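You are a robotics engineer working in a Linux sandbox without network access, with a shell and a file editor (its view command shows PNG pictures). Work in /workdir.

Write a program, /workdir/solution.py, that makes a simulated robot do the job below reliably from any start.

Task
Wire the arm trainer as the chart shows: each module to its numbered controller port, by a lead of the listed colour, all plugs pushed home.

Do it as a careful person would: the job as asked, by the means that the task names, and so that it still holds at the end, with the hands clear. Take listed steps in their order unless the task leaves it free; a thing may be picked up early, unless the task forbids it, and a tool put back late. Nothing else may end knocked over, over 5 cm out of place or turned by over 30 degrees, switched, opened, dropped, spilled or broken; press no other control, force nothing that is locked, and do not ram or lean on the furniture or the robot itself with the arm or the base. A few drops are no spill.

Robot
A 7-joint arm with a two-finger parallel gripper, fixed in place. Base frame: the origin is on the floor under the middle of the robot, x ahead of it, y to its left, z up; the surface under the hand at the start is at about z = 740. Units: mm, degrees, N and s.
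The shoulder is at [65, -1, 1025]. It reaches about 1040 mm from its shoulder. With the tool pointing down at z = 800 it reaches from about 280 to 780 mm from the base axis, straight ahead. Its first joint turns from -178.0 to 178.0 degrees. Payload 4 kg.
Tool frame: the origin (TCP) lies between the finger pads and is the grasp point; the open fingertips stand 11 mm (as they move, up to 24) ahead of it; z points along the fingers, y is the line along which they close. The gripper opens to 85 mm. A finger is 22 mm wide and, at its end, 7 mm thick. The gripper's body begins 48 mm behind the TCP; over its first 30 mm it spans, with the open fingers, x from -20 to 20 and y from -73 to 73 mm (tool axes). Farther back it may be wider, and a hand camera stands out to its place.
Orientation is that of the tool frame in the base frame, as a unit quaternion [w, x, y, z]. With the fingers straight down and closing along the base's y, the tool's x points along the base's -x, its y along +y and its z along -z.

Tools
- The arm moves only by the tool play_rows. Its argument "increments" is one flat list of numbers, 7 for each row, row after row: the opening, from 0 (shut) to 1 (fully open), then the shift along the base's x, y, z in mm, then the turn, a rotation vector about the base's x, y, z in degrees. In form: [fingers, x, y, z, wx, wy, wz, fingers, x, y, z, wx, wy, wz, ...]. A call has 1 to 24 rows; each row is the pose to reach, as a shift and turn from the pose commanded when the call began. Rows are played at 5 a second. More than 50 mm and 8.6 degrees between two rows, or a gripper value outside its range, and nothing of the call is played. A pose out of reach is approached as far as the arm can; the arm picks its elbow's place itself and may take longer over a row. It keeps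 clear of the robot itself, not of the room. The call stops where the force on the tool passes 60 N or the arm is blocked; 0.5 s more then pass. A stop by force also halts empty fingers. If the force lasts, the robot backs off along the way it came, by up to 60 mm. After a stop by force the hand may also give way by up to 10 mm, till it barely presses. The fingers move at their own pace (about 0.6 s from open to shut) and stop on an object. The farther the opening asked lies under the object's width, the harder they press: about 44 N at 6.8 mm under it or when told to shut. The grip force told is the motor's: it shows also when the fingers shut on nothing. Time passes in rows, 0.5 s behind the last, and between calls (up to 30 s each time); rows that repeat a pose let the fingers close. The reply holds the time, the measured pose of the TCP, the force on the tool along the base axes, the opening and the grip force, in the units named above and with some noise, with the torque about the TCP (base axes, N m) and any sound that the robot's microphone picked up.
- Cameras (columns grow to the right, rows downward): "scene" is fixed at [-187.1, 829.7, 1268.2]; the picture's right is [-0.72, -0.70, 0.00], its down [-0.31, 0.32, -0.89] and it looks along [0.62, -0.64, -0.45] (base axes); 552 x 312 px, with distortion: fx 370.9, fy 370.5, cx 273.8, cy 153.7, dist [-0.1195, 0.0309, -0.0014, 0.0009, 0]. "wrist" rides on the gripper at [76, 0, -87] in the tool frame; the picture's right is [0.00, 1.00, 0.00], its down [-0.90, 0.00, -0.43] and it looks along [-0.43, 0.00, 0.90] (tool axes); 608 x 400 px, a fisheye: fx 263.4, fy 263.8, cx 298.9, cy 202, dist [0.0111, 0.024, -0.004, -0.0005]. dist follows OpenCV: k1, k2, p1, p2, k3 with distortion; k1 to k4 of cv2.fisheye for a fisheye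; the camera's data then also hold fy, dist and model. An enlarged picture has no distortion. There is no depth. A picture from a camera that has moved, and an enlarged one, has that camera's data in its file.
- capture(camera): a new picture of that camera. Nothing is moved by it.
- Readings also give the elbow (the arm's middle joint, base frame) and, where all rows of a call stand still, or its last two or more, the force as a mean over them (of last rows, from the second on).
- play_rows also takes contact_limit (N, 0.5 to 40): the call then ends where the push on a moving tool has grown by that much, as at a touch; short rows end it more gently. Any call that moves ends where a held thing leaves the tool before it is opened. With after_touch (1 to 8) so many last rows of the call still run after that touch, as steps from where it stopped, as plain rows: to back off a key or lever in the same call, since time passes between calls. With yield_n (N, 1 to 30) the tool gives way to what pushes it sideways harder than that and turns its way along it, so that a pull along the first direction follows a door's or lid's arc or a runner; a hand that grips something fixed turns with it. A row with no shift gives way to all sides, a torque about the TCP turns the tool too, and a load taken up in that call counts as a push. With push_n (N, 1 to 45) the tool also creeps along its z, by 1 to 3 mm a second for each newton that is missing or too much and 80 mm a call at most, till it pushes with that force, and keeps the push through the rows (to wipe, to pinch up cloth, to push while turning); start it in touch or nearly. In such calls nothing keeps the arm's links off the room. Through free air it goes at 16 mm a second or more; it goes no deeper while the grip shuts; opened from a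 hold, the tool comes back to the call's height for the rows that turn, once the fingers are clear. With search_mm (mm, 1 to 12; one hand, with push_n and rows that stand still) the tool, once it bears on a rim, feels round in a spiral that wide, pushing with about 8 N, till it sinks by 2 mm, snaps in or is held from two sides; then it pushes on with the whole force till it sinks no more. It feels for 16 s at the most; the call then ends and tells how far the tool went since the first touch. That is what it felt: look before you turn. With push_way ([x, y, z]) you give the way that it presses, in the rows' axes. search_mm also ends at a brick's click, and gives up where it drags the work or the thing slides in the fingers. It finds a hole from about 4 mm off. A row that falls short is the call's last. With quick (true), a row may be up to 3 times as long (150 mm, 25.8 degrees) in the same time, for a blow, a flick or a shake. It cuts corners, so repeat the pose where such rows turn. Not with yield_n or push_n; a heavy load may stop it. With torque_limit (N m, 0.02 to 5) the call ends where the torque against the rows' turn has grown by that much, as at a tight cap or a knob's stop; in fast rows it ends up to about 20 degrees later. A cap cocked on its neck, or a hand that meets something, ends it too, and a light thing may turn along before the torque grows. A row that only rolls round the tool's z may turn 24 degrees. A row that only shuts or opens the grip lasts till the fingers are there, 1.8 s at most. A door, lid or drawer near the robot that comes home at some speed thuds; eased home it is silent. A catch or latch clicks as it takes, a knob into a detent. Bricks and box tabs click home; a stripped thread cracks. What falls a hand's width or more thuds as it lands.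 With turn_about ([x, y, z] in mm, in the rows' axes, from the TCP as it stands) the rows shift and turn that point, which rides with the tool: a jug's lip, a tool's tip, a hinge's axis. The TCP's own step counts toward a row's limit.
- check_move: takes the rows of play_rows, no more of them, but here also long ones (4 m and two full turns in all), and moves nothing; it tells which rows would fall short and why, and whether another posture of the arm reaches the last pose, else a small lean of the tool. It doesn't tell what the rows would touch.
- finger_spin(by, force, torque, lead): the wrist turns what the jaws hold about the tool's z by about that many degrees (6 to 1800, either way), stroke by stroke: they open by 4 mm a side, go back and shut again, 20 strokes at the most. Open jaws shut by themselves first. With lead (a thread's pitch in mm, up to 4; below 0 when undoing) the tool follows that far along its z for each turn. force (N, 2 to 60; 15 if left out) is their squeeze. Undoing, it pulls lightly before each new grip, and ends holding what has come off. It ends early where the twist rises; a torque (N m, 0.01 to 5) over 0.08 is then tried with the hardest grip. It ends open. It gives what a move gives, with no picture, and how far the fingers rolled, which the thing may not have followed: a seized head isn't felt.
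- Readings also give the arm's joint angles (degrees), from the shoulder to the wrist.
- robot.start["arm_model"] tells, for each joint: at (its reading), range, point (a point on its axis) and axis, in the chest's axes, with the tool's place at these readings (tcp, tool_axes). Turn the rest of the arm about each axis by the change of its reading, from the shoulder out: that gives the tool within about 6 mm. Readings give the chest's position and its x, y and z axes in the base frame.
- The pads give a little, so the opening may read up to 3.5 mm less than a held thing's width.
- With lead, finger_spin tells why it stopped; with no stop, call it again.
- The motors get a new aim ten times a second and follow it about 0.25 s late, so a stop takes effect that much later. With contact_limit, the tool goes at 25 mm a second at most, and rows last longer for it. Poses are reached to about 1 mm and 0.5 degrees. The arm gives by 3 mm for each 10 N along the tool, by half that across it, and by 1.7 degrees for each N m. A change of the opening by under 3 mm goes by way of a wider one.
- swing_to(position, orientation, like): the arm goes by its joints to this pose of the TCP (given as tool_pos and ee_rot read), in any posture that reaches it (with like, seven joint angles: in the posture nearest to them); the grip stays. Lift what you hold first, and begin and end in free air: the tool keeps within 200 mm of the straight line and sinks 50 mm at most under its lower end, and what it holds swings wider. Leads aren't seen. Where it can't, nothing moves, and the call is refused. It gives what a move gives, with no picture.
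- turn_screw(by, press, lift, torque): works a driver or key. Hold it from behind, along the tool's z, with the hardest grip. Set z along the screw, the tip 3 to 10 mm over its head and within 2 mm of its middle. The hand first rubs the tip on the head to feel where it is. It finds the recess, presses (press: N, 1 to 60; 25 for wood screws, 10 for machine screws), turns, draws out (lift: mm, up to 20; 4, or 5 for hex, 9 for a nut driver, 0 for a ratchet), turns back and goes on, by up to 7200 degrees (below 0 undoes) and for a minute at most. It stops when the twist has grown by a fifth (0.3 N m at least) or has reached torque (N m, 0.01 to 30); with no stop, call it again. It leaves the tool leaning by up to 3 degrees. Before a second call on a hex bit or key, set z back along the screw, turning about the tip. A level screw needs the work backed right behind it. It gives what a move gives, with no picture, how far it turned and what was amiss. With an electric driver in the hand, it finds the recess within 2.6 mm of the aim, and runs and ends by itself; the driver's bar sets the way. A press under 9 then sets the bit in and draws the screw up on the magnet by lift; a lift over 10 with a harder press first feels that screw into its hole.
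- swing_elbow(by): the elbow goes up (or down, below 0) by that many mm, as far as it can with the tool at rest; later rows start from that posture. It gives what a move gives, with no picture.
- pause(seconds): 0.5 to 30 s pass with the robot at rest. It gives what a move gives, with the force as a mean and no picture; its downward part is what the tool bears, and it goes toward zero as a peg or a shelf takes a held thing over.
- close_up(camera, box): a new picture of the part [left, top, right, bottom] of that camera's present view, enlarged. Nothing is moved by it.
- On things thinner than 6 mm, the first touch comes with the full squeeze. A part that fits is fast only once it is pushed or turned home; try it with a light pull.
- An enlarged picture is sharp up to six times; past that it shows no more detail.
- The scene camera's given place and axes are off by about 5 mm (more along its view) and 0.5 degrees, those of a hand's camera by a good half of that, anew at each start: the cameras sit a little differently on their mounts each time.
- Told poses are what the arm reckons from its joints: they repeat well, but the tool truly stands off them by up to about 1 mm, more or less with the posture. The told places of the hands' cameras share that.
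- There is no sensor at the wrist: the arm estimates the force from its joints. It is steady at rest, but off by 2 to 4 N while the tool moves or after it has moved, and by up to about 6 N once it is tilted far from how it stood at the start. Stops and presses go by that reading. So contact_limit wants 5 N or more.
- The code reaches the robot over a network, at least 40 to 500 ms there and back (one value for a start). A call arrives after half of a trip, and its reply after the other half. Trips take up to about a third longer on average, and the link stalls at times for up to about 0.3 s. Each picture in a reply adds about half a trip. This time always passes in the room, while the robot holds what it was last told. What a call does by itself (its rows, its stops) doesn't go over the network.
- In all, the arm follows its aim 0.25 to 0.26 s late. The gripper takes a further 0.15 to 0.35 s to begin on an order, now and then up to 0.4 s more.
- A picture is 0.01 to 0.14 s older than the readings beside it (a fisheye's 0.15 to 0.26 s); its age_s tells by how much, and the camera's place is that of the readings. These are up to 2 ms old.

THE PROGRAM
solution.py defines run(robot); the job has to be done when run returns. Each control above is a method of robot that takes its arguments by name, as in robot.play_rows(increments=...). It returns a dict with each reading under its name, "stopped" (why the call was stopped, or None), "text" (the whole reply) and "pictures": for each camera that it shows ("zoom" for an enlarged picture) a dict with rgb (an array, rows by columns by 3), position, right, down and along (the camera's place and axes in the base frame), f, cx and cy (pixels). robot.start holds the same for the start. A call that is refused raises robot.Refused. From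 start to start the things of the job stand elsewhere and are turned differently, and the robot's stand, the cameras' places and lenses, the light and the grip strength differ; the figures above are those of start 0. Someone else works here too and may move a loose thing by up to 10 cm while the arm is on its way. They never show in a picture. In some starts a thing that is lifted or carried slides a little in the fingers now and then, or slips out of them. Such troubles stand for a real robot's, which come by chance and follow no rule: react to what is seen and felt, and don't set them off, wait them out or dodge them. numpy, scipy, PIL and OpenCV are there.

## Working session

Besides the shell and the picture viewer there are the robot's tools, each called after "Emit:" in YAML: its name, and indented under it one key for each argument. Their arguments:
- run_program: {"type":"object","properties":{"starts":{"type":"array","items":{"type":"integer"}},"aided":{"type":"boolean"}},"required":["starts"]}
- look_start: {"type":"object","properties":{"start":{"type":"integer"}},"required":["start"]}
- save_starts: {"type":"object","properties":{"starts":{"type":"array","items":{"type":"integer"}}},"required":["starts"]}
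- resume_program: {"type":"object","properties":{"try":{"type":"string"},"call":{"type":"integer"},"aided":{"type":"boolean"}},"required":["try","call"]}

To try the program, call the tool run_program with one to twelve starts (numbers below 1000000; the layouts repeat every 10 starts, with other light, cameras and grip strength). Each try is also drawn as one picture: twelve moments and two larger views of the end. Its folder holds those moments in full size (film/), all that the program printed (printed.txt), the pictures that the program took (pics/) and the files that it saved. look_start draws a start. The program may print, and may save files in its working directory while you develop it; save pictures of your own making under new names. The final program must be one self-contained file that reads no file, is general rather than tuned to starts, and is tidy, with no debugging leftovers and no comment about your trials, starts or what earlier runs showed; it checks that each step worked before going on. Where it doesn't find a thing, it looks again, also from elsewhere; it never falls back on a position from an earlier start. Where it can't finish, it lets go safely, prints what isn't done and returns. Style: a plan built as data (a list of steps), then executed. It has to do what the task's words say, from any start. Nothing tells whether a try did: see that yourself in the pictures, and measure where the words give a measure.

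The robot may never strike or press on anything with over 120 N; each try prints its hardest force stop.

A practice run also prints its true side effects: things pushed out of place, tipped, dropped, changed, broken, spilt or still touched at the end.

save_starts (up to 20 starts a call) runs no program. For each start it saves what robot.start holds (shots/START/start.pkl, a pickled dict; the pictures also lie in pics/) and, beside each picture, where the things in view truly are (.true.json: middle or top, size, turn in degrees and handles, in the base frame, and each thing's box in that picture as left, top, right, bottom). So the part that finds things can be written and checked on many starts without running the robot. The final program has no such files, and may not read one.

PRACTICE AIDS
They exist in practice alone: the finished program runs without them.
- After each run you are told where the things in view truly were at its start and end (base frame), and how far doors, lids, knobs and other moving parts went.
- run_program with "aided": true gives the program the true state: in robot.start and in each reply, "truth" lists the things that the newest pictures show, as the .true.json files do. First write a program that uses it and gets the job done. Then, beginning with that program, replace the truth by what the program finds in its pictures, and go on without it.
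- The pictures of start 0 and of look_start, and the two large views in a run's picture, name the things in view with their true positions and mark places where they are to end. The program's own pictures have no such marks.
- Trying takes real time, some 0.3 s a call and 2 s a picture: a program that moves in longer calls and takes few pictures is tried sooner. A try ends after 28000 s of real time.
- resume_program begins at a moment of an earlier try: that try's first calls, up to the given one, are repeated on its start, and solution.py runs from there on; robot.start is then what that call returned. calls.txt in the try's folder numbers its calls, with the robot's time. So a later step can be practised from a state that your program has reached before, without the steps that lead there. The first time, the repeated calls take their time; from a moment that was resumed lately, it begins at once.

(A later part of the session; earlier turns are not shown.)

```bash
cd /workdir; cat src/d_work.py
```

```text
# ---------------------------------------------------------------------------- the work

Grasps = namedtuple("Grasps", "tool opening cost upright")


def possible_grasps():
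    """The tool's poses in the frame of a lying plug.

    Only those from behind at a low slant let the plug be stood upright; the others serve to move it.
    """
    skews = (0, -12, 12, -24, 24, -34, 34)
    side, lean, skew = np.vstack([grid((0,), (60, 55, 50, 45), skews[:5]),
                                  grid((0,), (-25, -12, 0, 12, 25, 35), skews),
                                  grid((180,), (-25, -12, 0, 12, 25, 35, 45, 55), skews)]).T
    upright = (side == 0) & (lean >= 45)
    axes = attitude(side + skew, lean)
    back = np.where(upright, 5.0, 0.0)          # the pads bear on the rear half of the body
    ahead = np.where(upright, 13.2 - PAD * np.cos(np.radians(lean)), 10 * np.sin(np.radians(lean)))
    tips = (heading(side + skew) * ahead[:, None] - np.outer(back, [1, 0, 0])
            + np.outer(PAD * abs(np.sin(np.radians(lean))) + 1 - BODY[2], UP))
    cost = np.where(upright, (lean - 56) ** 2 / 20, 55 + abs(lean) / 10 + side / 20) + skew ** 2 / 70
    return Grasps(frame(axes, tips - FINGERTIP * axes[..., 2]), AJAR + 0.35 * abs(skew), cost, upright)


GRASPS = possible_grasps()
OUTLINE = np.vstack([grid((-12, -4, 4, 12), (-6, 6), (3,)), [BOOT, 0.7 * TIP, TIP]])     # points of a plug
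CAMERA_BLOCK = np.array([82.0, 0.0, -95.0])     # in the tool frame


def peek_pose(tool):
    """Where the hand stands, a little back from a grasp, to have a close look at the plug."""
    tilt, spin = tilt_and_spin(tool)
    axes = turn(tilt * 40 / np.maximum(norm(tilt, axis=-1, keepdims=True), 40)) @ attitude(spin, 0)
    return frame(axes, apply(tool, FINGERTIP * UP) - (FINGERTIP + 70) * axes[..., 2] + 10 * UP)


def standing(hole, side):
    """A plug with its tip at the hole and the face that lay on top toward the bearing `side`."""
    return frame(euler("ZY", side, 90), hole + TIP[0] * UP)


def drawn_length(plug, way):
    """How far along a way a held plug's cable reaches when it is drawn out by a plug's weight."""
    return CABLE - 2 * BEND * (1 - np.sqrt(np.clip(1 - plug[..., :3, 0] @ way, 0, 2) / 2))[..., None]


class Wirer:
    """Carries out the steps of a plan."""

    def __init__(self, arm, bench, plan):
        self.arm, self.bench = arm, bench
        self.ends = {step: np.array(step.ends) for step in plan}    # where its plugs were last; loose ones first
        self.colour = self.grip = None      # of the held plug; grip is its pose in the tool
        self.tether = None                  # where the other end of the held lead is
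        self.tools = {}                     # socket: the tool's pose, on the deck, that seated its plug
        self.tried = []                     # where grasps have failed
        self.patience = 40                  # setbacks that may yet be borne

    # ------------------------------------------------------------------------ room to move

    def clearance(self, tool):
        """How far the hand stays from the nearest thing."""
        return self.bench.solid.gap(apply(tool, np.vstack([points for points, _, _ in hand_parts(AJAR)]))).min(-1)

    def crowding(self, tool, opening=AJAR):
        return sum(shortfall(self.bench.solid.gap(apply(tool, points)).min(-1), least, ample)
                   for points, least, ample in hand_parts(opening))

    def burden(self, tool, opening=AJAR):
        """The cost of a pose, to the arm and for want of room."""
        return self.arm.strain(tool) + self.crowding(tool, opening)

    def travel(self, goal, rise):
        """Goes up, over and down to a pose, high enough to clear everything."""
        for height in range(rise, rise + 200, 20):
            over = shifted(goal, height * UP)
            up = shifted(self.arm.pose, max(0, over[2, 3] - self.arm.pose[2, 3]) * UP)
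            if self.clearance(self.arm.path(up, over)).min() > 33:
                break
        self.arm.move(up, over, goal)

    def rise_clear(self):
        """Raises the open hand out from among the cables; if one has caught on it, backs out from under that."""
        arm = self.arm
        start, back = arm.pose, unit(-arm.pose[:3, 0] * [1, 1, 0])
        for swerve in (0, 0, 50, -50, 100):
            if not arm.feel(max(self.bench.deck[2, 3] + 190 - arm.pose[2, 3], 5) * UP, step=5):
                return
            dbg("HOOKED", place(arm.pose), arm.reply["force"])  #D
            low = frame(start[:3, :3], [*place(arm.pose)[:2], max(start[2, 3] + 15, arm.pose[2, 3] - 60)])
            arm.move(low)
            arm.feel(euler("Z", swerve) @ (60 * back), step=5)
        raise Trouble("a cable has caught on the hand")

    def map_room(self, lead):
        """Maps how far the ground round each place is level and bare but for this lead, and where cables arch."""
        bench = self.bench
        clutter, arches = np.zeros((2, *bench.top.rgb.shape[:2]), np.uint8)
        for colour, mask in bench.masks.items():
            mask, strands = morph(mask, cv2.MORPH_OPEN, 1), bench.strands[colour]
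            others = mask & ~np.isin(strands, [plug.strand for plug in lead if plug.colour == colour])
            clutter |= others
            arches |= others & np.isin(strands, [bench.strand_at(colour, apply(bench.deck, place(plug.pose)))
                                                 for plug in bench.seated.values() if plug.colour == colour])
        self.arch_gaps = cv2.distanceTransform(1 - arches, cv2.DIST_L2, 5) / bench.top.scale(place(bench.deck))
        heights = bench.solid.heights
        cells = bench.solid.corner + Relief.STEP * np.dstack(np.indices(heights.shape)[::-1])
        points = np.dstack([cells, heights])
        bare = ((bench.top.sample(points, morph(clutter, cv2.MORPH_DILATE, 2)) == 0)
                & (morph(heights, cv2.MORPH_GRADIENT, 1) == 0)
                & (heights == bench.ground.heights) & (heights > TABLE_Z))
        self.room = Relief.STEP * cv2.distanceTransform(bare.astype(np.uint8), cv2.DIST_L2, 5)
        points = points[::6, ::6][self.room[::6, ::6] > 8]
        self.spots = frame(euler("Z", np.arange(0, 360, 15)), points[:, None] + BODY[2] * UP).reshape(-1, 4, 4)

    def want_of_room(self, spots, ample):
        points = apply(spots, np.outer((-24, -8, 8, 20), AHEAD))
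        return 3 * shortfall(self.bench.solid.at(points, self.room).min(-1), 6, ample)

    def best_spot(self, cost, by_hand):
        """The index of the spot that costs least, with the grasp from behind that is to follow, and that cost.

        by_hand: the held plug is put there, else the hanging one.
        """
        if not len(cost):
            raise Trouble("there is no room to lay a plug")
        cost = cost + self.want_of_room(self.spots, 24 if by_hand else 38)
        keep = np.argsort(cost)[:2000]
        straight = np.flatnonzero(GRASPS.upright & (GRASPS.opening == AJAR))[1::2]
        cost = cost[keep] + np.minimum(UNFIT / 2, (self.burden(self.spots[keep, None] @ GRASPS.tool[straight])
                                                   + GRASPS.cost[straight]).min(1))
        if by_hand:
            cost += self.burden(self.spots[keep] @ inv(self.grip))
        return keep[cost.argmin()], cost.min()

    def find_spot(self, anchor, by_hand=False):
        """The best pose for a plug whose cable comes from an anchor, and its cost; slack would push it about."""
        bend = apply(self.spots, 2.5 * BOOT)
        route = 2.5 * norm(BOOT) + level_distance(bend, anchor)
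        slant = wrap(bearing(bend - anchor) - bearing(self.spots[:, :3, 0]))
        slack = np.maximum(228 - level_distance(place(self.spots), anchor), 0)
        index, cost = self.best_spot(shortfall(-route, -252, -238)
                                     + (0.4 if by_hand else 1) * ((slack / 22) ** 2 + (slant / 20) ** 2), by_hand)
        return self.spots[index], cost

    def find_lane(self):
        """Poses for the held plug and the hanging one, between which the lead lies about straight."""
        angle, length = grid(range(-40, 41, 10), (200, 235, 265, 290)).T
        tails = frame(euler("Z", 180 + angle), length[:, None] * heading(180 + angle))
        room = self.bench.solid.at(apply(self.spots, place(tails)), self.room)
        between = self.bench.solid.at(apply(self.spots, place(tails) / 2), self.room)
        cost = 2 * shortfall(room, 6, 36) + 4 * (between < 6) + (angle / 15) ** 2 + ((290 - length) / 28) ** 2
        on_trainer = self.spots[:, 2, 3] > self.bench.deck[2, 3]
        index, total = self.best_spot(cost.min(1) + 15 * on_trainer, by_hand=True)
        tail = self.spots[index] @ tails[cost[index].argmin()]
        tail[2, 3] = self.bench.solid.at(place(tail)) + BODY[2]
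        dbg("lane", total)  #D
        return self.spots[index], tail

    # ------------------------------------------------------------------------ picking up and laying down

    def grasp_costs(self, plug, pose):
        """The cost of each way to grip a plug that lies at this pose."""
        tools = pose @ GRASPS.tool
        cost = (GRASPS.cost + 0.3 * self.burden(self.arm.within_reach(peek_pose(tools)))
                + [self.burden(tool, opening) for tool, opening in zip(tools, GRASPS.opening)])
        others = np.reshape([apply(other.pose, OUTLINE) for other in self.bench.loose if other is not plug], (-1, 3))
        x, y, z = np.moveaxis(apply(inv(tools), others), -1, 0)
        width = GRASPS.opening[:, None] / 2 + 8 + np.clip(FINGERTIP - z - 3, 0, 7)
        cost += 70 * ((abs(x) < PAD + 2) & (abs(y) < width) & (z < FINGERTIP + 2)).any(1)
        return cost + sum(25 * (norm(place(tools) - point, axis=1) < 8) for point in self.tried)

    def grasp_cost(self, plug):
        return self.grasp_costs(plug, plug.pose).min() + 200 * max(0, 0.85 - plug.agreement)

    def look_closely(self, plug):
        """A picture of a lying plug, and its pose; it may be propped up, or lie higher than it seemed."""
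        middle = place(plug.pose)
        view = self.arm.photo(middle + grid((-34, 34), (-34, 34), (0,)))
        clues = Clues(view, self.bench.gains, middle)
        flat = np.diag([3, 3, 0]), (0, 0, 8)
        free = np.array([2.5 * AHEAD, 2.5 * ASIDE, 8 * unit(middle - place(self.bench.top.pose))]), (22, 15, 10)
        pose, agreement = clues.confirm(plug.pose, plug.colour, flat, free)
        if agreement < 0.9:
            pose, agreement = max((pose, agreement), clues.confirm(plug.pose @ REVERSED, plug.colour, flat, free),
                                  key=lambda fit: fit[1])
        if agreement < 0.7:
            raise Trouble(f"the {plug.colour} plug isn't where it was")
        lowest = min(self.bench.ground.at(place(pose)) + BODY[2], middle[2])
        middle = view.on_level(view.project(place(pose)), max(pose[2, 3], lowest))
        return view, frame(euler("ZY", bearing(pose[:3, 0]), -np.degrees(np.arcsin(pose[2, 0]))), middle)

    def cable_at(self, view, plug_pose, points):
        """Which of the points have a cable in front of them in a picture of a plug."""
        colours = sum(colour_masks(view.rgb, self.bench.gains).values())
        cables = view.cover(morph(colours, cv2.MORPH_OPEN, view.scale(place(plug_pose))), plug_pose, BODY + 1.5, 0)
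        return view.sample(points, cables) > 0

    def pick(self, plug):
        """Grips a plug and lifts it a little; tells whether it can be stood upright in this grip."""
        arm = self.arm
        choice = self.grasp_costs(plug, plug.pose).argmin()
        arm.asked = GRASPS.opening[choice]
        self.travel(peek_pose(plug.pose @ GRASPS.tool[choice]), 40)
        view, pose = self.look_closely(plug)
        costs = self.grasp_costs(plug, pose)
        costs[choice] -= 3
        changed, choice = costs.argmin() != choice, costs.argmin()
        tool, opening = pose @ GRASPS.tool[choice], GRASPS.opening[choice]
        dbg("pick", plug.colour, apply(inv(self.bench.deck), place(pose)), "head", wrap(bearing(pose[:3, 0]) - bearing(self.bench.deck[:3, 0])), "grasp", choice, costs[choice], arm.strain(tool), self.crowding(tool, opening), "pitch", -np.degrees(np.arcsin(pose[2, 0])))  #D
        if self.burden(tool, opening) >= UNFIT:
            raise Trouble(f"the fingers can't get at the {plug.colour} plug")
        self.tried.append(place(tool))
        footprint = apply(tool, raster((-PAD - 2, PAD + 2, -opening / 2 - 8, opening / 2 + 8), 1) + FINGERTIP * UP)
        footprint[..., 2] = pose[2, 3] - 4
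        over_cable = self.cable_at(view, pose, footprint).sum() > 12
        if over_cable: dbg("OVER CABLE", int(self.cable_at(view, pose, footprint).sum()))  #D
        tool = shifted(tool, 3.4 * over_cable * UP)
        arm.asked = opening
        if changed:
            self.travel(shifted(tool, 16 * UP), 40)
        else:
            arm.move(shifted(tool, 35 * UP), shifted(tool, 16 * UP))
        if arm.feel(place(tool) - place(arm.pose), step=4):
            arm.nudge(1.5 * UP)
        if arm.pose[2, 3] - tool[2, 3] > 6:
            raise Trouble("the fingers landed on something")
        self.close_on(plug.colour, pose)
        if GRASPS.upright[choice] and not self.check_grip(self.photo_of_held(), 1.5):
            raise Trouble(f"the {plug.colour} plug isn't made out in the fingers")
        arm.move(shifted(arm.pose, 60 * UP))
        self.tried.pop()
        return GRASPS.upright[choice]

    def close_on(self, colour, pose):
        """Shuts the fingers on a plug, flat or across its edges; if they catch a cable too, once more a little higher."""
        arm, opening = self.arm, self.arm.asked

        def shut():
            arm.fingers(0)
            if abs(arm.reply["opening"] - 12) > 1.5: dbg("OPENING", arm.reply["opening"])  #D
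            return abs(arm.reply["opening"] - 2 * BODY[1]) < 1.5 or abs(arm.reply["opening"] - DIAGONAL) < 0.8

        if not shut():
            arm.fingers(opening)
            arm.nudge(3 * UP)
            if not shut():
                raise Trouble("the fingers didn't close on the plug alone")
        grip = inv(arm.pose) @ pose
        pin, side = unit(grip[:3, 0] * [1, 0, 1]), np.sign(grip[1, 1]) * ASIDE      # the pads have squared it
        self.grip = frame(np.column_stack([pin, side, np.cross(pin, side)]), place(grip) * [1, 0, 1])
        self.colour = colour

    def photo_of_held(self):
        """A picture of the held plug and of what lies just ahead of its pin."""
        return self.arm.photo(apply(self.arm.pose @ self.grip, grid((-28, 64), (-26, 26), (-12, 12))))

    def check_grip(self, view, doubt):
        """Finds how the plug sits in the fingers, since it may slide or turn; tells whether it was made out."""
        pose = self.arm.pose @ self.grip
        axes = pose[:3, :3].T
        roll = 45 * (self.arm.reply["opening"] > DIAGONAL - 2)
        pose, agreement = Clues(view, self.bench.gains, place(pose), roll).confirm(
            pose, self.colour, (axes * [[doubt], [0.7], [0.3]], (0.7, 0.5 * doubt, 0.5)),
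< truncated lines 266-357 >
...self.arm.pose @ self.grip, TIP)[2]

    def sweep_clear(self, view, hole, side):
        """Pushes a cable that lies at the hole aside with the pin; tells whether there was one."""
        points = hole + 2 * UP + raster((-10, 10, -10, 10), 0.5)
        covered = points[self.cable_at(view, self.arm.pose @ self.grip, points) & (level_distance(points, hole) < 10)]
        if len(covered) < 40:
            return False
        middle = covered.mean(0)
        away = np.linalg.svd(covered - middle, full_matrices=False)[2][1]
        away *= np.sign(away @ (middle - hole) + 1e-6)
        start = hole + away * (away @ (middle - hole) - 8)
        dbg("SWEEP", len(covered), euler("Z", side).T @ (middle - hole), euler("Z", side).T @ away)  #D
        self.arm.move(self.over(start, side, 14), self.over(start, side, 5))
        self.arm.feel(-3.7 * UP)
        self.arm.feel(hole + 24 * away - start, step=4, limit=5)
        self.arm.feel(-8 * away, step=4, limit=8)
        self.arm.move(shifted(self.arm.pose, 13 * UP), self.over(hole, side, 14))
        return True

    def sight_hole(self, view, hole):
        """Where the hole is as this picture has it, if its ring shows."""
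        sunk = hole - RING_DEPTH * UP
        for ring in find_rings(view, frame(origin=sunk), (-18, 18, -18, 18), 0.6)[:1]:
            ray = unit(ring - place(view.pose))
            dbg("ring", (ring - sunk), "ray", ring + ray * (ray @ (sunk - ring)) - sunk)  #D
            return hole + (ring + ray * (ray @ (sunk - ring)) - sunk) * [1, 1, 0]
        dbg("NO RING")  #D
        return hole

    def insert(self, socket, side):
        """Pushes the held plug home into a socket and lets it go."""
        arm, bench = self.arm, self.bench
        hole, blocked = bench.socket(socket), False
        offsets = [(0, 0), (2.3, 0), (-2.3, 0), (0, 2.3), (0, -2.3), (4.4, 0), (-4.4, 0)]
        dbg("insert", socket, SOCKETS[socket], "side", wrap(side - bearing(bench.deck[:3, 0])))  #D
        self.travel(self.over(hole, side, 14), 30)
        for _ in range(8):
            view = self.photo_of_held()
            if blocked and self.sweep_clear(view, hole, side):
                view = self.photo_of_held()
            self.check_grip(view, 0.7)
            if self.burden(self.over(hole, side, -PIN)) >= UNFIT:
                raise Trouble("the plug has slid too far in the fingers")
            aim = self.sight_hole(view, hole) + euler("Z", side) @ [*offsets[0], 0]
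            arm.move(self.over(aim, side, 11), self.over(aim, side, 3.5))
            arm.feel(-15 * UP, step=1.5)
            entered = self.depth(hole) > 4.5
            blocked = entered or self.depth(hole) < -1.5
            dbg("depth", self.depth(hole), "offset", offsets[0], "off", euler("Z", side).T @ (apply(arm.pose @ self.grip, TIP) - aim))  #D
            if entered and self.push_home(hole):
                dbg("home", euler("Z", side).T @ (apply(arm.pose @ self.grip, TIP) - aim), "from hole", euler("Z", side).T @ (apply(arm.pose @ self.grip, TIP) - hole))  #D
                bench.seated[socket] = Plug(self.colour, inv(bench.deck) @ standing(hole - PIN * UP, side))
                self.tools[socket] = inv(bench.deck) @ arm.pose
                arm.fingers(AJAR)
                self.grip = None
                arm.move(shifted(arm.pose, -45 * arm.pose[:3, 2]))
                self.rise_clear()
                return
            if not blocked:
                offsets.append(offsets.pop(0))
            self.draw_out(hole)
            arm.move(self.over(hole, side, 14))
        raise Trouble("the plug doesn't go in")

    def push_home(self, hole):
        """Pushes the entered plug on till it snaps in; the arm is left bearing nothing."""
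        aimed, snapped = self.depth(hole), False
        for target in (PIN + 5, PIN + 8, PIN + 11):     # the arm gives way, so these set the force
            before = self.depth(hole)
            snapped = "snap" in self.arm.nudge((aimed - target) * UP, 4)["text"]
            aimed = target
            dbg("push", snapped, self.depth(hole), self.arm.reply["force"])  #D
            if snapped or self.depth(hole) < min(before + 1, PIN - 5):
                break
        self.arm.nudge((aimed - self.depth(hole)) * UP, 2)
        return snapped

    def draw_out(self, hole):
        """Draws the held plug straight up till its pin is free."""
        for _ in range(3):
            if self.depth(hole) > -3:
                self.arm.feel((self.depth(hole) + 6) * UP, step=3, limit=25)
        if self.depth(hole) > -1:
            raise Trouble("the plug sticks in the socket")

    def unplug(self, socket):
        """Takes a seated plug out again, gripping it as it was put in."""
        arm, bench = self.arm, self.bench
        tool, plug = bench.deck @ self.tools[socket], bench.seated[socket]
        dbg("UNPLUG", socket)  #D
        arm.asked = AJAR
        self.travel(shifted(tool, -45 * tool[:3, 2]), 90)
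        arm.move(shifted(tool, -25 * tool[:3, 2]))
        if arm.feel(place(tool) - place(arm.pose), step=4):
            raise Trouble("the fingers landed on something")
        self.close_on(plug.colour, bench.deck @ plug.pose)
        self.draw_out(bench.socket(socket))
        del bench.seated[socket]
        bench.map_relief()
        self.tether = bench.socket(socket)
        arm.move(shifted(arm.pose, 50 * UP))
        self.check_grip(self.photo_of_held(), 1.5)

    # ------------------------------------------------------------------------ one lead

    def open_sockets(self, step):
        return [socket for socket in step.sockets if socket not in self.bench.seated]

    def loose_ends(self, step):
        """The loose plugs of this step's lead; each plug belongs to the lead that was last nearest."""
        plugs = [plug for plug in self.bench.loose if plug.colour == step.colour]
        wanted = [(other, k) for other in self.ends if other.colour == step.colour
                  for k in range(len(self.open_sockets(other)))]
        doubt = np.reshape([np.sqrt(level_distance(place(plug.pose), self.ends[other][k]))
                            + 60 * max(0, 0.85 - plug.agreement) for other, k in wanted for plug in plugs],
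                           (len(wanted), len(plugs)))
        found = []
        for row, column in zip(*linear_sum_assignment(doubt)):
            other, k = wanted[row]
            self.ends[other][k] = place(plugs[column].pose)
            found += [plugs[column]] * (other == step)
        return found

    def advance(self, step, afresh):
        """Does the next thing for a lead: seats one of its plugs, or lays it where that can be done.

        afresh: a plug that is already seated is taken out, to lift the lead from where it can't be got at.
        """
        bench = self.bench
        anchor = next((socket for socket in step.sockets if socket in bench.seated), None)
        lead = sorted(self.loose_ends(step), key=self.grasp_cost)
        self.map_room(lead)
        if anchor is not None and (afresh or lead and self.grasp_cost(lead[0]) >= UNFIT):
            self.unplug(anchor)
            anchor, upright, mates = None, True, lead
        elif lead:
            mates = lead[1:]
            self.tether = place(lead[-1].pose) if anchor is None else bench.socket(anchor)
            upright = self.pick(lead[0])
        else:
            raise Trouble(f"no {step.colour} plug is to be seen")
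        if anchor is not None:
            self.finish(step, upright)
        else:
            tip = apply(mates[0].pose, 0.6 * TIP) if mates else self.tether
            if not (upright and self.begin(step, tip)):
                self.lay_out(step, tip)

    def begin(self, step, tip):
        """Lays the free plug within reach of a socket and seats the held one there, if that can be done."""
        options = []
        for first, second in (step.sockets, step.sockets[::-1]):
            spot, laying = self.find_spot(self.bench.socket(first))
            side, seating = self.best_side(first, place(spot))
            later = self.best_side(second, self.bench.socket(first))[1]
            dbg("option", SOCKETS[first], "spot", apply(inv(self.bench.deck), place(spot)), laying, "seating", seating, later)  #D
            if seating < UNFIT:
                options.append((laying + 0.5 * (seating + later), first, spot, side))
        if not options:
            return False
        _, socket, spot, side = min(options, key=lambda option: option[0])
        self.ends[step][:] = place(spot), self.bench.socket(socket)
        self.lay(tip, spot, self.over(self.bench.socket(socket), side, 0))
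        self.insert(socket, side)
        return True

    def finish(self, step, upright):
        """Seats the lead's second plug, or else puts it where it can be gripped for that."""
        socket, = self.open_sockets(step)
        side, cost = self.best_side(socket, self.tether)
        if upright and cost < UNFIT:
            self.ends[step][0] = self.bench.socket(socket)
            self.arch_to(self.over(self.bench.socket(socket), side, 14))
            self.insert(socket, side)
        else:
            spot, _ = self.find_spot(self.tether, by_hand=True)
            self.ends[step][0] = place(spot)
            self.put_down(spot)

    def lay_out(self, step, tip):
        """Lays the whole lead down so that the held plug can be gripped anew from behind."""
        head, tail = self.find_lane()
        self.ends[step][:] = place(tail), place(head)
        self.lay(tip, tail, head @ inv(self.grip))
        self.put_down(head)

    def let_go(self):
        """Frees the hand after trouble and raises it; a plug that it holds is put down first."""
        arm = self.arm
        if self.grip is not None and arm.holds():
            try:
                if arm.feel(30 * UP, step=5, limit=10):
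                    raise Trouble("the lead is caught")
                self.put_down(self.find_spot(self.tether, by_hand=True)[0])
            except Trouble as trouble:
                dbg("TROUBLE in letting go", trouble)  #D
                for _ in range(4):
                    drop = self.clearance(arm.pose)
                    if drop < 12 or arm.feel(min(drop - 8, 110) * -UP, step=5):
                        break
        self.grip = None
        arm.fingers(AJAR)
        self.rise_clear()

    def connect(self, step):
        """Works at a step till both of its plugs are seen to sit, or it has gone wrong too often."""
        setbacks = 0
        for _ in range(12):
            if not self.open_sockets(step) or self.patience <= 0:
                return
            try:
                self.advance(step, afresh=setbacks % 4 == 3)
                setbacks += setbacks % 4 == 3
                self.bench.look()
            except Trouble as trouble:
                dbg_trouble(self, trouble)  #D
                setbacks += 1
                self.patience -= 1
                with suppress(Trouble):
                    self.let_go()
                with suppress(Trouble):
                    self.bench.look((0, 0, -130, 130)[setbacks % 4])


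# ---------------------------------------------------------------------------- the plan

Step = namedtuple("Step", "title colour sockets ends")
Lead = namedtuple("Lead", "awkward colour ends points")


def find_leads(bench):
    """The leads on the mat; first those with a plug that can be gripped from behind as it lies."""
    plugs, leads = sorted(bench.loose, key=lambda plug: -plug.agreement), []
    while plugs and plugs[0].agreement > 0.78:
        first = plugs.pop(0)
        gaps = [norm(place(plug.pose) - place(first.pose)) if plug.colour == first.colour else np.inf for plug in plugs]
        poses = np.array([first.pose, (plugs.pop(np.argmin(gaps)) if min(gaps, default=np.inf) < CABLE else first).pose])
        awkward = bench.arm.strain(poses[:, None] @ GRASPS.tool[GRASPS.upright]).min() >= UNFIT
        leads.append(Lead(awkward, first.colour, tuple(map(tuple, place(poses))),
                          apply(inv(bench.deck) @ poses, np.outer(range(-150, 30, 20), AHEAD)).reshape(-1, 3)))
    return sorted(leads, key=lambda lead: lead.awkward)


def make_plan(bench, wiring):
    """One step for each row of the chart, with a lead for it, in an order that leaves room for the later ones."""
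    leads = find_leads(bench)
    leads += [Lead(True, colour, (tuple(place(bench.deck)),) * 2, np.zeros((1, 3))) for colour, *_ in wiring]
    ends = SOCKETS[[sockets for _, *sockets in wiring]]

    # A lead hinders a later one by lying over its sockets, or by taking up the controller's top,
    # where the spare plug of a connection far from the mat has to be laid.
    runs = np.linspace(ends[:, 0], ends[:, 1], 30, axis=1)
    gaps = norm(runs[:, None, :, None] - ends[None, :, None], axis=-1).min((2, 3))
    inner = np.clip((PLATE[1] - abs(ends[..., 0]).max(1) - 100) / 100, 0, 1)
    hindrance = np.exp(-(gaps / 25) ** 2) + inner

    # Other spare plugs are laid on the mat, where leads must have made room.
    spots = (ends[:, :, None] + 230 * heading(np.arange(0, 360, 5))).reshape(len(ends), -1, 3)
    on_mat = (abs(abs(spots[..., 0]) - 345) < 65) & (abs(spots[..., 1]) < MAT[3] - 30)
    room = [np.array([cdist(points[usable], lead.points).min(1) for lead in leads])
            for points, usable in zip(spots, on_mat)]

    @lru_cache(None)
    def order(rows, left):
        """The least cost of doing these rows with the leads that are left, and the pairs of both in turn."""
        options = []
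        for row in rows:
            lead = min(k for k in left if leads[k].colour == wiring[row][0])
            cramped = 1 - min(room[row][list(left - {lead})].min(0, initial=70).max(initial=0) / 70, 1)
            cost, rest = order(rows - {row}, left - {lead})
            cost += hindrance[row, list(rows - {row})].sum() + 3 * cramped + 0.1 * len(rows) * leads[lead].awkward
            options.append((cost, ((row, lead), *rest)))
        return min(options, default=(0, ()))

    return [Step(f"row {row + 1} of the chart ({leads[k].colour} lead)", leads[k].colour, wiring[row][1:], leads[k].ends)
            for row, k in order(frozenset(range(len(wiring))), frozenset(range(len(leads))))[1]]


def run(robot):
    arm = Arm(robot)
    try:
        bench = Bench(arm)
        wiring = bench.read_wiring()
        bench.look()
    except Trouble as trouble:
        print(f"Not done: nothing is wired, since {trouble}.")
        return
    plan = make_plan(bench, wiring)
    wirer = Wirer(arm, bench, plan)
    for step in 3 * plan:           # what failed, or came loose later, is taken up again
        if wirer.open_sockets(step): dbg("STEP", step.title, SOCKETS[list(step.sockets)], apply(inv(bench.deck), step.ends).round())  #D
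        wirer.connect(step)
    for step in plan:
        if wirer.open_sockets(step):
            print(f"Not done: {step.title}.")
```

```bash
cd /workdir; cat src/b_arm.py; cat src/hook.py; cat build.py; cat dev/ed.py
```

```text
# ---------------------------------------------------------------------------- the robot

class Arm:
    """The robot's controls, in terms of poses."""

    def __init__(self, robot):
        self.robot = robot
        start = robot.start
        self.take(start)
        self.asked = min(start["opening"], STROKE)
        model = start["arm_model"]
        chest = frame(np.transpose(start["chest axes"]), start["chest position"])
        joints = apply(chest, [*model["point"], model["tcp"]])
        self.shoulder = np.array([*joints[0, :2], joints[1, 2]])
        self.upper, self.fore, self.hand = norm(np.diff(joints[1::2], axis=0), axis=1)
        self.camera = View.of(start["pictures"]["wrist"])
        self.camera_in_tool = inv(self.pose) @ self.camera.pose
        self.mount = frame()            # how the camera truly sits, from where it is told to

    def take(self, reply):
        self.reply = reply
        self.pose = frame(Rotation.from_quat(np.roll(reply["ee_rot"], -1)).as_matrix(), reply["tool_pos"])

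    def call(self, name, **arguments):
        try:
            reply = getattr(self.robot, name)(**arguments)
        except self.robot.Refused as refusal:
            raise Trouble(f"{name} was refused: {refusal}") from refusal
        if "tool_pos" in reply:
            self.take(reply)
        return reply

    def wrist(self, pose):
        """The wrist's place, from the shoulder."""
        return place(pose) - self.hand * pose[..., :3, 2] - self.shoulder

    def posture(self, pose):
        """The joint angles that reach a pose with the elbow up."""
        wrist = self.wrist(pose)
        span = norm(wrist, axis=-1)
        elbow = np.arccos(np.clip((span ** 2 - self.upper ** 2 - self.fore ** 2)
                                  / (2 * self.upper * self.fore), -1, 1))
        shoulder = (np.arccos(wrist[..., 2] / span)
                    - np.arctan2(self.fore * np.sin(elbow), self.upper + self.fore * np.cos(elbow)))
        forearm = euler("ZY", bearing(wrist), np.degrees(shoulder + elbow))
        rest = np.swapaxes(forearm, -1, -2) @ pose[..., :3, :3]
        return np.degrees([np.radians(bearing(wrist)), shoulder, 0 * span, elbow,
                           -np.arctan2(rest[..., 1, 2], rest[..., 0, 2]),
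                           np.arccos(np.clip(rest[..., 2, 2], -1, 1)),
                           np.arctan2(rest[..., 2, 1], rest[..., 2, 0])])

    def strain(self, pose):
        """The cost of a pose for being near the limits of the arm."""
        wrist = self.wrist(pose)
        span = norm(wrist, axis=-1)
        _, shoulder, _, _, _, bend, roll = self.posture(pose)
        spin = abs(wrap(tilt_and_spin(pose)[1] - bearing(wrist)))
        return (shortfall(self.upper + self.fore - span, 14, 45) + shortfall(span, 275, 340)
                + shortfall(norm(wrist[..., :2], axis=-1), 220, 300) + shortfall(shoulder, 0, 16)
                + shortfall(-bend, -110, -95) + shortfall(-spin, -152, -130)
                + (bend > 45) * shortfall(-abs(roll), -170, -150))

    def within_reach(self, pose):
        """The pose, shifted toward the robot or away from it if the usual posture needs that."""
        wrist = self.wrist(pose)
        level, height = norm(wrist[..., :2], axis=-1), wrist[..., 2]
        near = np.sqrt(np.maximum((self.fore + 3) ** 2 - (height - self.upper) ** 2, 222 ** 2))
        far = np.sqrt(np.maximum((self.upper + self.fore - 14.5) ** 2 - height ** 2, 0))
        return shifted(pose, (np.clip(level, near, far) - level)[..., None] * heading(bearing(wrist)))

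    def path(self, start, goal, least=0):
        """Poses from start to goal, a row apart; the hand never rolls past its stop.

        With a least number of rows it sets off and arrives so softly that a hanging lead hardly swings.
        """
        (tilt0, spin0), (tilt1, spin1) = tilt_and_spin(start), tilt_and_spin(goal)
        side0, side1 = bearing(self.wrist(start)), bearing(self.wrist(goal))
        spin = wrap(side1 - side0) + wrap(spin1 - side1) - wrap(spin0 - side0)

        def between(part):
            axes = turn(tilt0 + np.outer(part, tilt1 - tilt0)) @ attitude(spin0 + part * spin, 0)
            return self.within_reach(frame(axes, place(start) + np.outer(part, place(goal) - place(start))))

        fine = between(np.linspace(0, 1, 41))
        rows = max(40 * norm(np.diff(place(fine), axis=0), axis=1).max() / 46,
                   40 * norm(turn_between(fine[:-1], fine[1:]), axis=1).max() / 8, 1)
        count = int(np.ceil(max(1.9 * rows, least) if least else rows))
        part = np.arange(1, count + 1) / count
        poses = between(part ** 3 * (10 - 15 * part + 6 * part ** 2) if least else part)
        return np.concatenate([fine[:1], poses]) if norm(place(fine[0]) - place(start)) > 2 else poses

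    def play(self, rows, **options):
        rows = [float(x) for row in rows for x in (self.asked / STROKE, *row)]
        return self.call("play_rows", increments=rows, **options)

    def move(self, *goals, least=0):
        """Goes through the poses in free air and comes to rest at the last."""
        for attempt in range(3):
            goals = self.follow(goals, least)
            if not goals:
                return
            dbg("SHORT", attempt, place(goals[0]), "from", place(self.pose), self.reply["joint angles"])  #D
            if attempt == 1:
                with suppress(Trouble):
                    self.call("swing_elbow", by=300)
        self.swing(self.within_reach(goals[-1]))

    def follow(self, goals, least):
        """Plays the way through the poses; gives those that are left where the arm fell short."""
        poses, ends = [self.pose], []
        for goal in goals:
            poses += list(self.path(poses[-1], goal, least))
            ends.append(len(poses) - 1)
        poses = np.array(poses + poses[-1:])
        for first in range(1, len(poses), 24):
            part = poses[first:first + 24]
            reply = self.play(np.hstack([place(part) - place(self.pose), turn_between(self.pose, part)]))
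            if reply["stopped"]:
                raise Trouble(f"a move was stopped: {reply['stopped']}")
            if not self.is_at(part[-1]):
                off = norm(place(part) - place(self.pose), axis=1) + 5 * norm(turn_between(self.pose, part), axis=1)
                return [goal for goal, end in zip(goals, ends) if end > first + off.argmin()] or goals[-1:]
        return []

    def glide(self, goal, least=23):
        """Goes to a pose softly, in stages that one call each can play."""
        whole = self.path(self.pose, goal)
        stages = int(np.ceil(len(whole) / 11))
        for stage in range(1, stages + 1):
            self.move(whole[len(whole) * stage // stages - 1], least=least)

    def is_at(self, goal):
        return norm(place(goal) - place(self.pose)) < 4 and norm(turn_between(self.pose, goal)) < 2.5

    def swing(self, goal):
        """Goes to a pose by the joints, into the usual posture."""
        dbg("SWING", place(goal), "from", place(self.pose), self.reply["joint angles"])  #D
        if min(goal[2, 3], self.pose[2, 3]) < TABLE_Z + 190:       # too low for so loose a way
            raise Trouble("the arm didn't get where it should")
        quaternion = np.roll(Rotation.from_matrix(goal[:3, :3]).as_quat(), 1)
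        self.call("swing_to", position=place(goal).tolist(), orientation=quaternion.tolist(),
                  like=self.posture(goal).tolist())
        if not self.is_at(goal):
            raise Trouble("the arm didn't get where it should")

    def unwind(self):
        """Takes up the usual posture if the arm has drifted far from it."""
        if abs(np.array(self.reply["joint angles"]) - self.posture(self.pose)).max() > 35:
            self.swing(self.pose)

    def feel(self, shift, step=2.0, limit=6.0):
        """Moves slowly by a shift, or till the tool touches something; tells whether it did."""
        count = int(np.clip(np.ceil(norm(shift) / step), 1, 24))
        rows = [[*(shift * (k + 1) / count), 0, 0, 0] for k in range(count)]
        return bool(self.play(rows, contact_limit=limit)["stopped"])

    def nudge(self, shift, count=1):
        """Shifts the arm's aim, whatever the tool bears."""
        return self.play([[*(shift * min(k + 1, count) / count), 0, 0, 0] for k in range(count + 1)])

    def fingers(self, opening):
        self.asked = opening
        self.play([[0] * 6] * 2)

    def holds(self):
        return self.asked == 0 and self.reply["opening"] > 2

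    def photo(self, points):
        """An enlarged picture from the hand camera that covers the points."""
        local = apply(inv(self.pose @ self.camera_in_tool @ self.mount), points)
        plane = np.clip(local[:, :2] / np.maximum(local[:, 2:], 1), -1.45, 1.45)
        (x0, y0), (x1, y1) = plane.min(0), plane.max(0)
        quad = self.camera.pixels(grid((x0, x1), (y0, y1), (1,))).reshape(2, 2, 2)
        box = np.array([quad[0, :, 0].max(), quad[:, 0, 1].max(), quad[1, :, 0].min(), quad[:, 1, 1].min()])
        box = np.clip(box, 0, self.camera.rgb.shape[1::-1] * 2)
        view = View.of(self.call("close_up", camera="wrist", box=[int(x) for x in box])["pictures"]["zoom"])
        view.pose = view.pose @ self.mount
        return view

    def aimed(self, point, distance, side, lean):
        """The pose from which the camera looks straight at a point."""
        axes = attitude(side, lean)
        return frame(axes, point - axes @ apply(self.camera_in_tool, distance * UP))




# ---- development hooks (not part of the final program)
import time as _time, pickle as _pickle, traceback as _tb
_LOG = open("log.txt", "w"); _N = [0, 0]; _T0 = _time.time(); _ARM = [None]
def _fmt(x):
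    if isinstance(x, np.ndarray): return str(np.round(x.astype(float), 2).tolist())
    if isinstance(x, (float, np.floating)): return f"{x:.2f}"
    return str(x)
def dbg(*a):
    print(f"[{_N[0]}]", *map(_fmt, a), file=_LOG, flush=True)
def dbg2(*a): dbg("  ..", *a)
def dbg_top(bench):
    im = bench.top.rgb.copy()
    for p in bench.loose:
        a, b = np.rint(bench.top.project(apply(p.pose, [[0, 0, 0], [40, 0, 0]]))).astype(int).tolist()
        cv2.arrowedLine(im, a, b, (255, 0, 255), 1); cv2.putText(im, str(p.strand), a, 0, 0.5, (255, 255, 255), 1)
    cv2.imwrite(f"top{_N[0]:04d}.jpg", im[80:-80, 130:-130, ::-1], [1, 88])
    state = {k: v for k, v in bench.__dict__.items() if k in ("home", "deck", "seated", "gains", "marks")}
    state["mount"] = bench.arm.mount; state["seated"] = {k: tuple(p) for k, p in bench.seated.items()}
    _pickle.dump(state, open(f"state{_N[0]:04d}.pkl", "wb"))
class _Rec:
    def __init__(s, robot):
        s.robot = robot; s.start = robot.start; s.Refused = robot.Refused
        s.f = open("calls.pkl", "wb"); _pickle.dump(("start", {}, robot.start), s.f)
    def __getattr__(s, name):
        def call(**k):
            _N[0] += 1
            try: r = getattr(s.robot, name)(**k)
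            except s.Refused as e:
                dbg("REFUSED", name, e); _pickle.dump((name, k, str(e)), s.f); raise
            _pickle.dump((name, k, r), s.f); s.f.flush()
            if "tool_pos" in r:
                extra = [l for l in r["text"].split("\n") if l.startswith(("heard", "stopped", "out of"))]
                dbg2(name, len(k.get("increments", [])) // 7, "t", r["t"], "real", int(_time.time() - _T0), "p", r["tool_pos"], "F", r["force"], "o", r["opening"], "q", np.round(r["joint angles"]).astype(int).tolist(), *[e[:90] for e in extra])
            return r
        return call
_run = run
def run(robot):
    try: _run(_Rec(robot))
    except Exception:
        dbg("CRASH", _tb.format_exc()); print("CRASH")
    dbg("END cpu", _time.process_time(), "real", _time.time() - _T0)
_LIMIT = [7]
def dbg_trouble(w, trouble):
    dbg("TROUBLE", trouble); _N[1] += 1
    if _N[1] >= _LIMIT[0] or _time.time() - _T0 > 5400: w.patience = 0; dbg("ABORT")
def dbg_grip(w):
    if "truth" not in w.arm.robot.start or w.colour not in ("orange", "yellow"): return
    held = w.arm.pose @ w.grip
    sv = View.of(w.arm.robot.start["pictures"]["scene"]); px = sv.project(place(held)); h = 70 * sv.scale(place(held))
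    try: r = w.arm.call("close_up", camera="scene", box=[int(max(px[0] - h, 0)), int(max(px[1] - h, 0)), int(min(px[0] + h, 552)), int(min(px[1] + h, 312))])
    except Trouble: return
    ts = [t for t in r["truth"] if t["name"] == w.colour + " plug"]
    if ts:
        t = min(ts, key=lambda t: norm(np.array(t["centre"]) - place(held)))
        dbg("   TRUE", apply(inv(held), np.array(t["centre"], float)) - [3, 0, 0], "tilt", t["tilt"], "est", np.degrees(np.arccos(-held[2, 0])), "force", w.arm.reply["finger_force"])
"""build.py [final | extra.py ...]: joins src/ into solution.py"""
import sys,glob,re
text=''.join(open(f).read() for f in sorted(glob.glob('/workdir/src/[a-z]_*.py')))
if sys.argv[1:2]==['final']:
    text=''.join(l for l in text.splitlines(True) if not l.rstrip().endswith('#D')).rstrip()+'\n'
else:
    text+=''.join(open(f).read() for f in sys.argv[1:])+open('/workdir/src/hook.py').read()
open('/workdir/solution.py','w').write(text); compile(text,'solution.py','exec'); print(len(text.splitlines()),'lines')
def sub(path, old, new):
    path='/workdir/src/'+path; t=open(path).read(); assert t.count(old)==1,(path,old,t.count(old)); open(path,'w').write(t.replace(old,new))
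def between(path, a, b, new):
    path='/workdir/src/'+path; t=open(path).read(); i=t.index(a); j=t.index(b,i) if b else len(t); open(path,'w').write(t[:i]+new+t[j:])
A,B,C,D='a_base.py','b_arm.py','c_survey.py','d_work.py'
```

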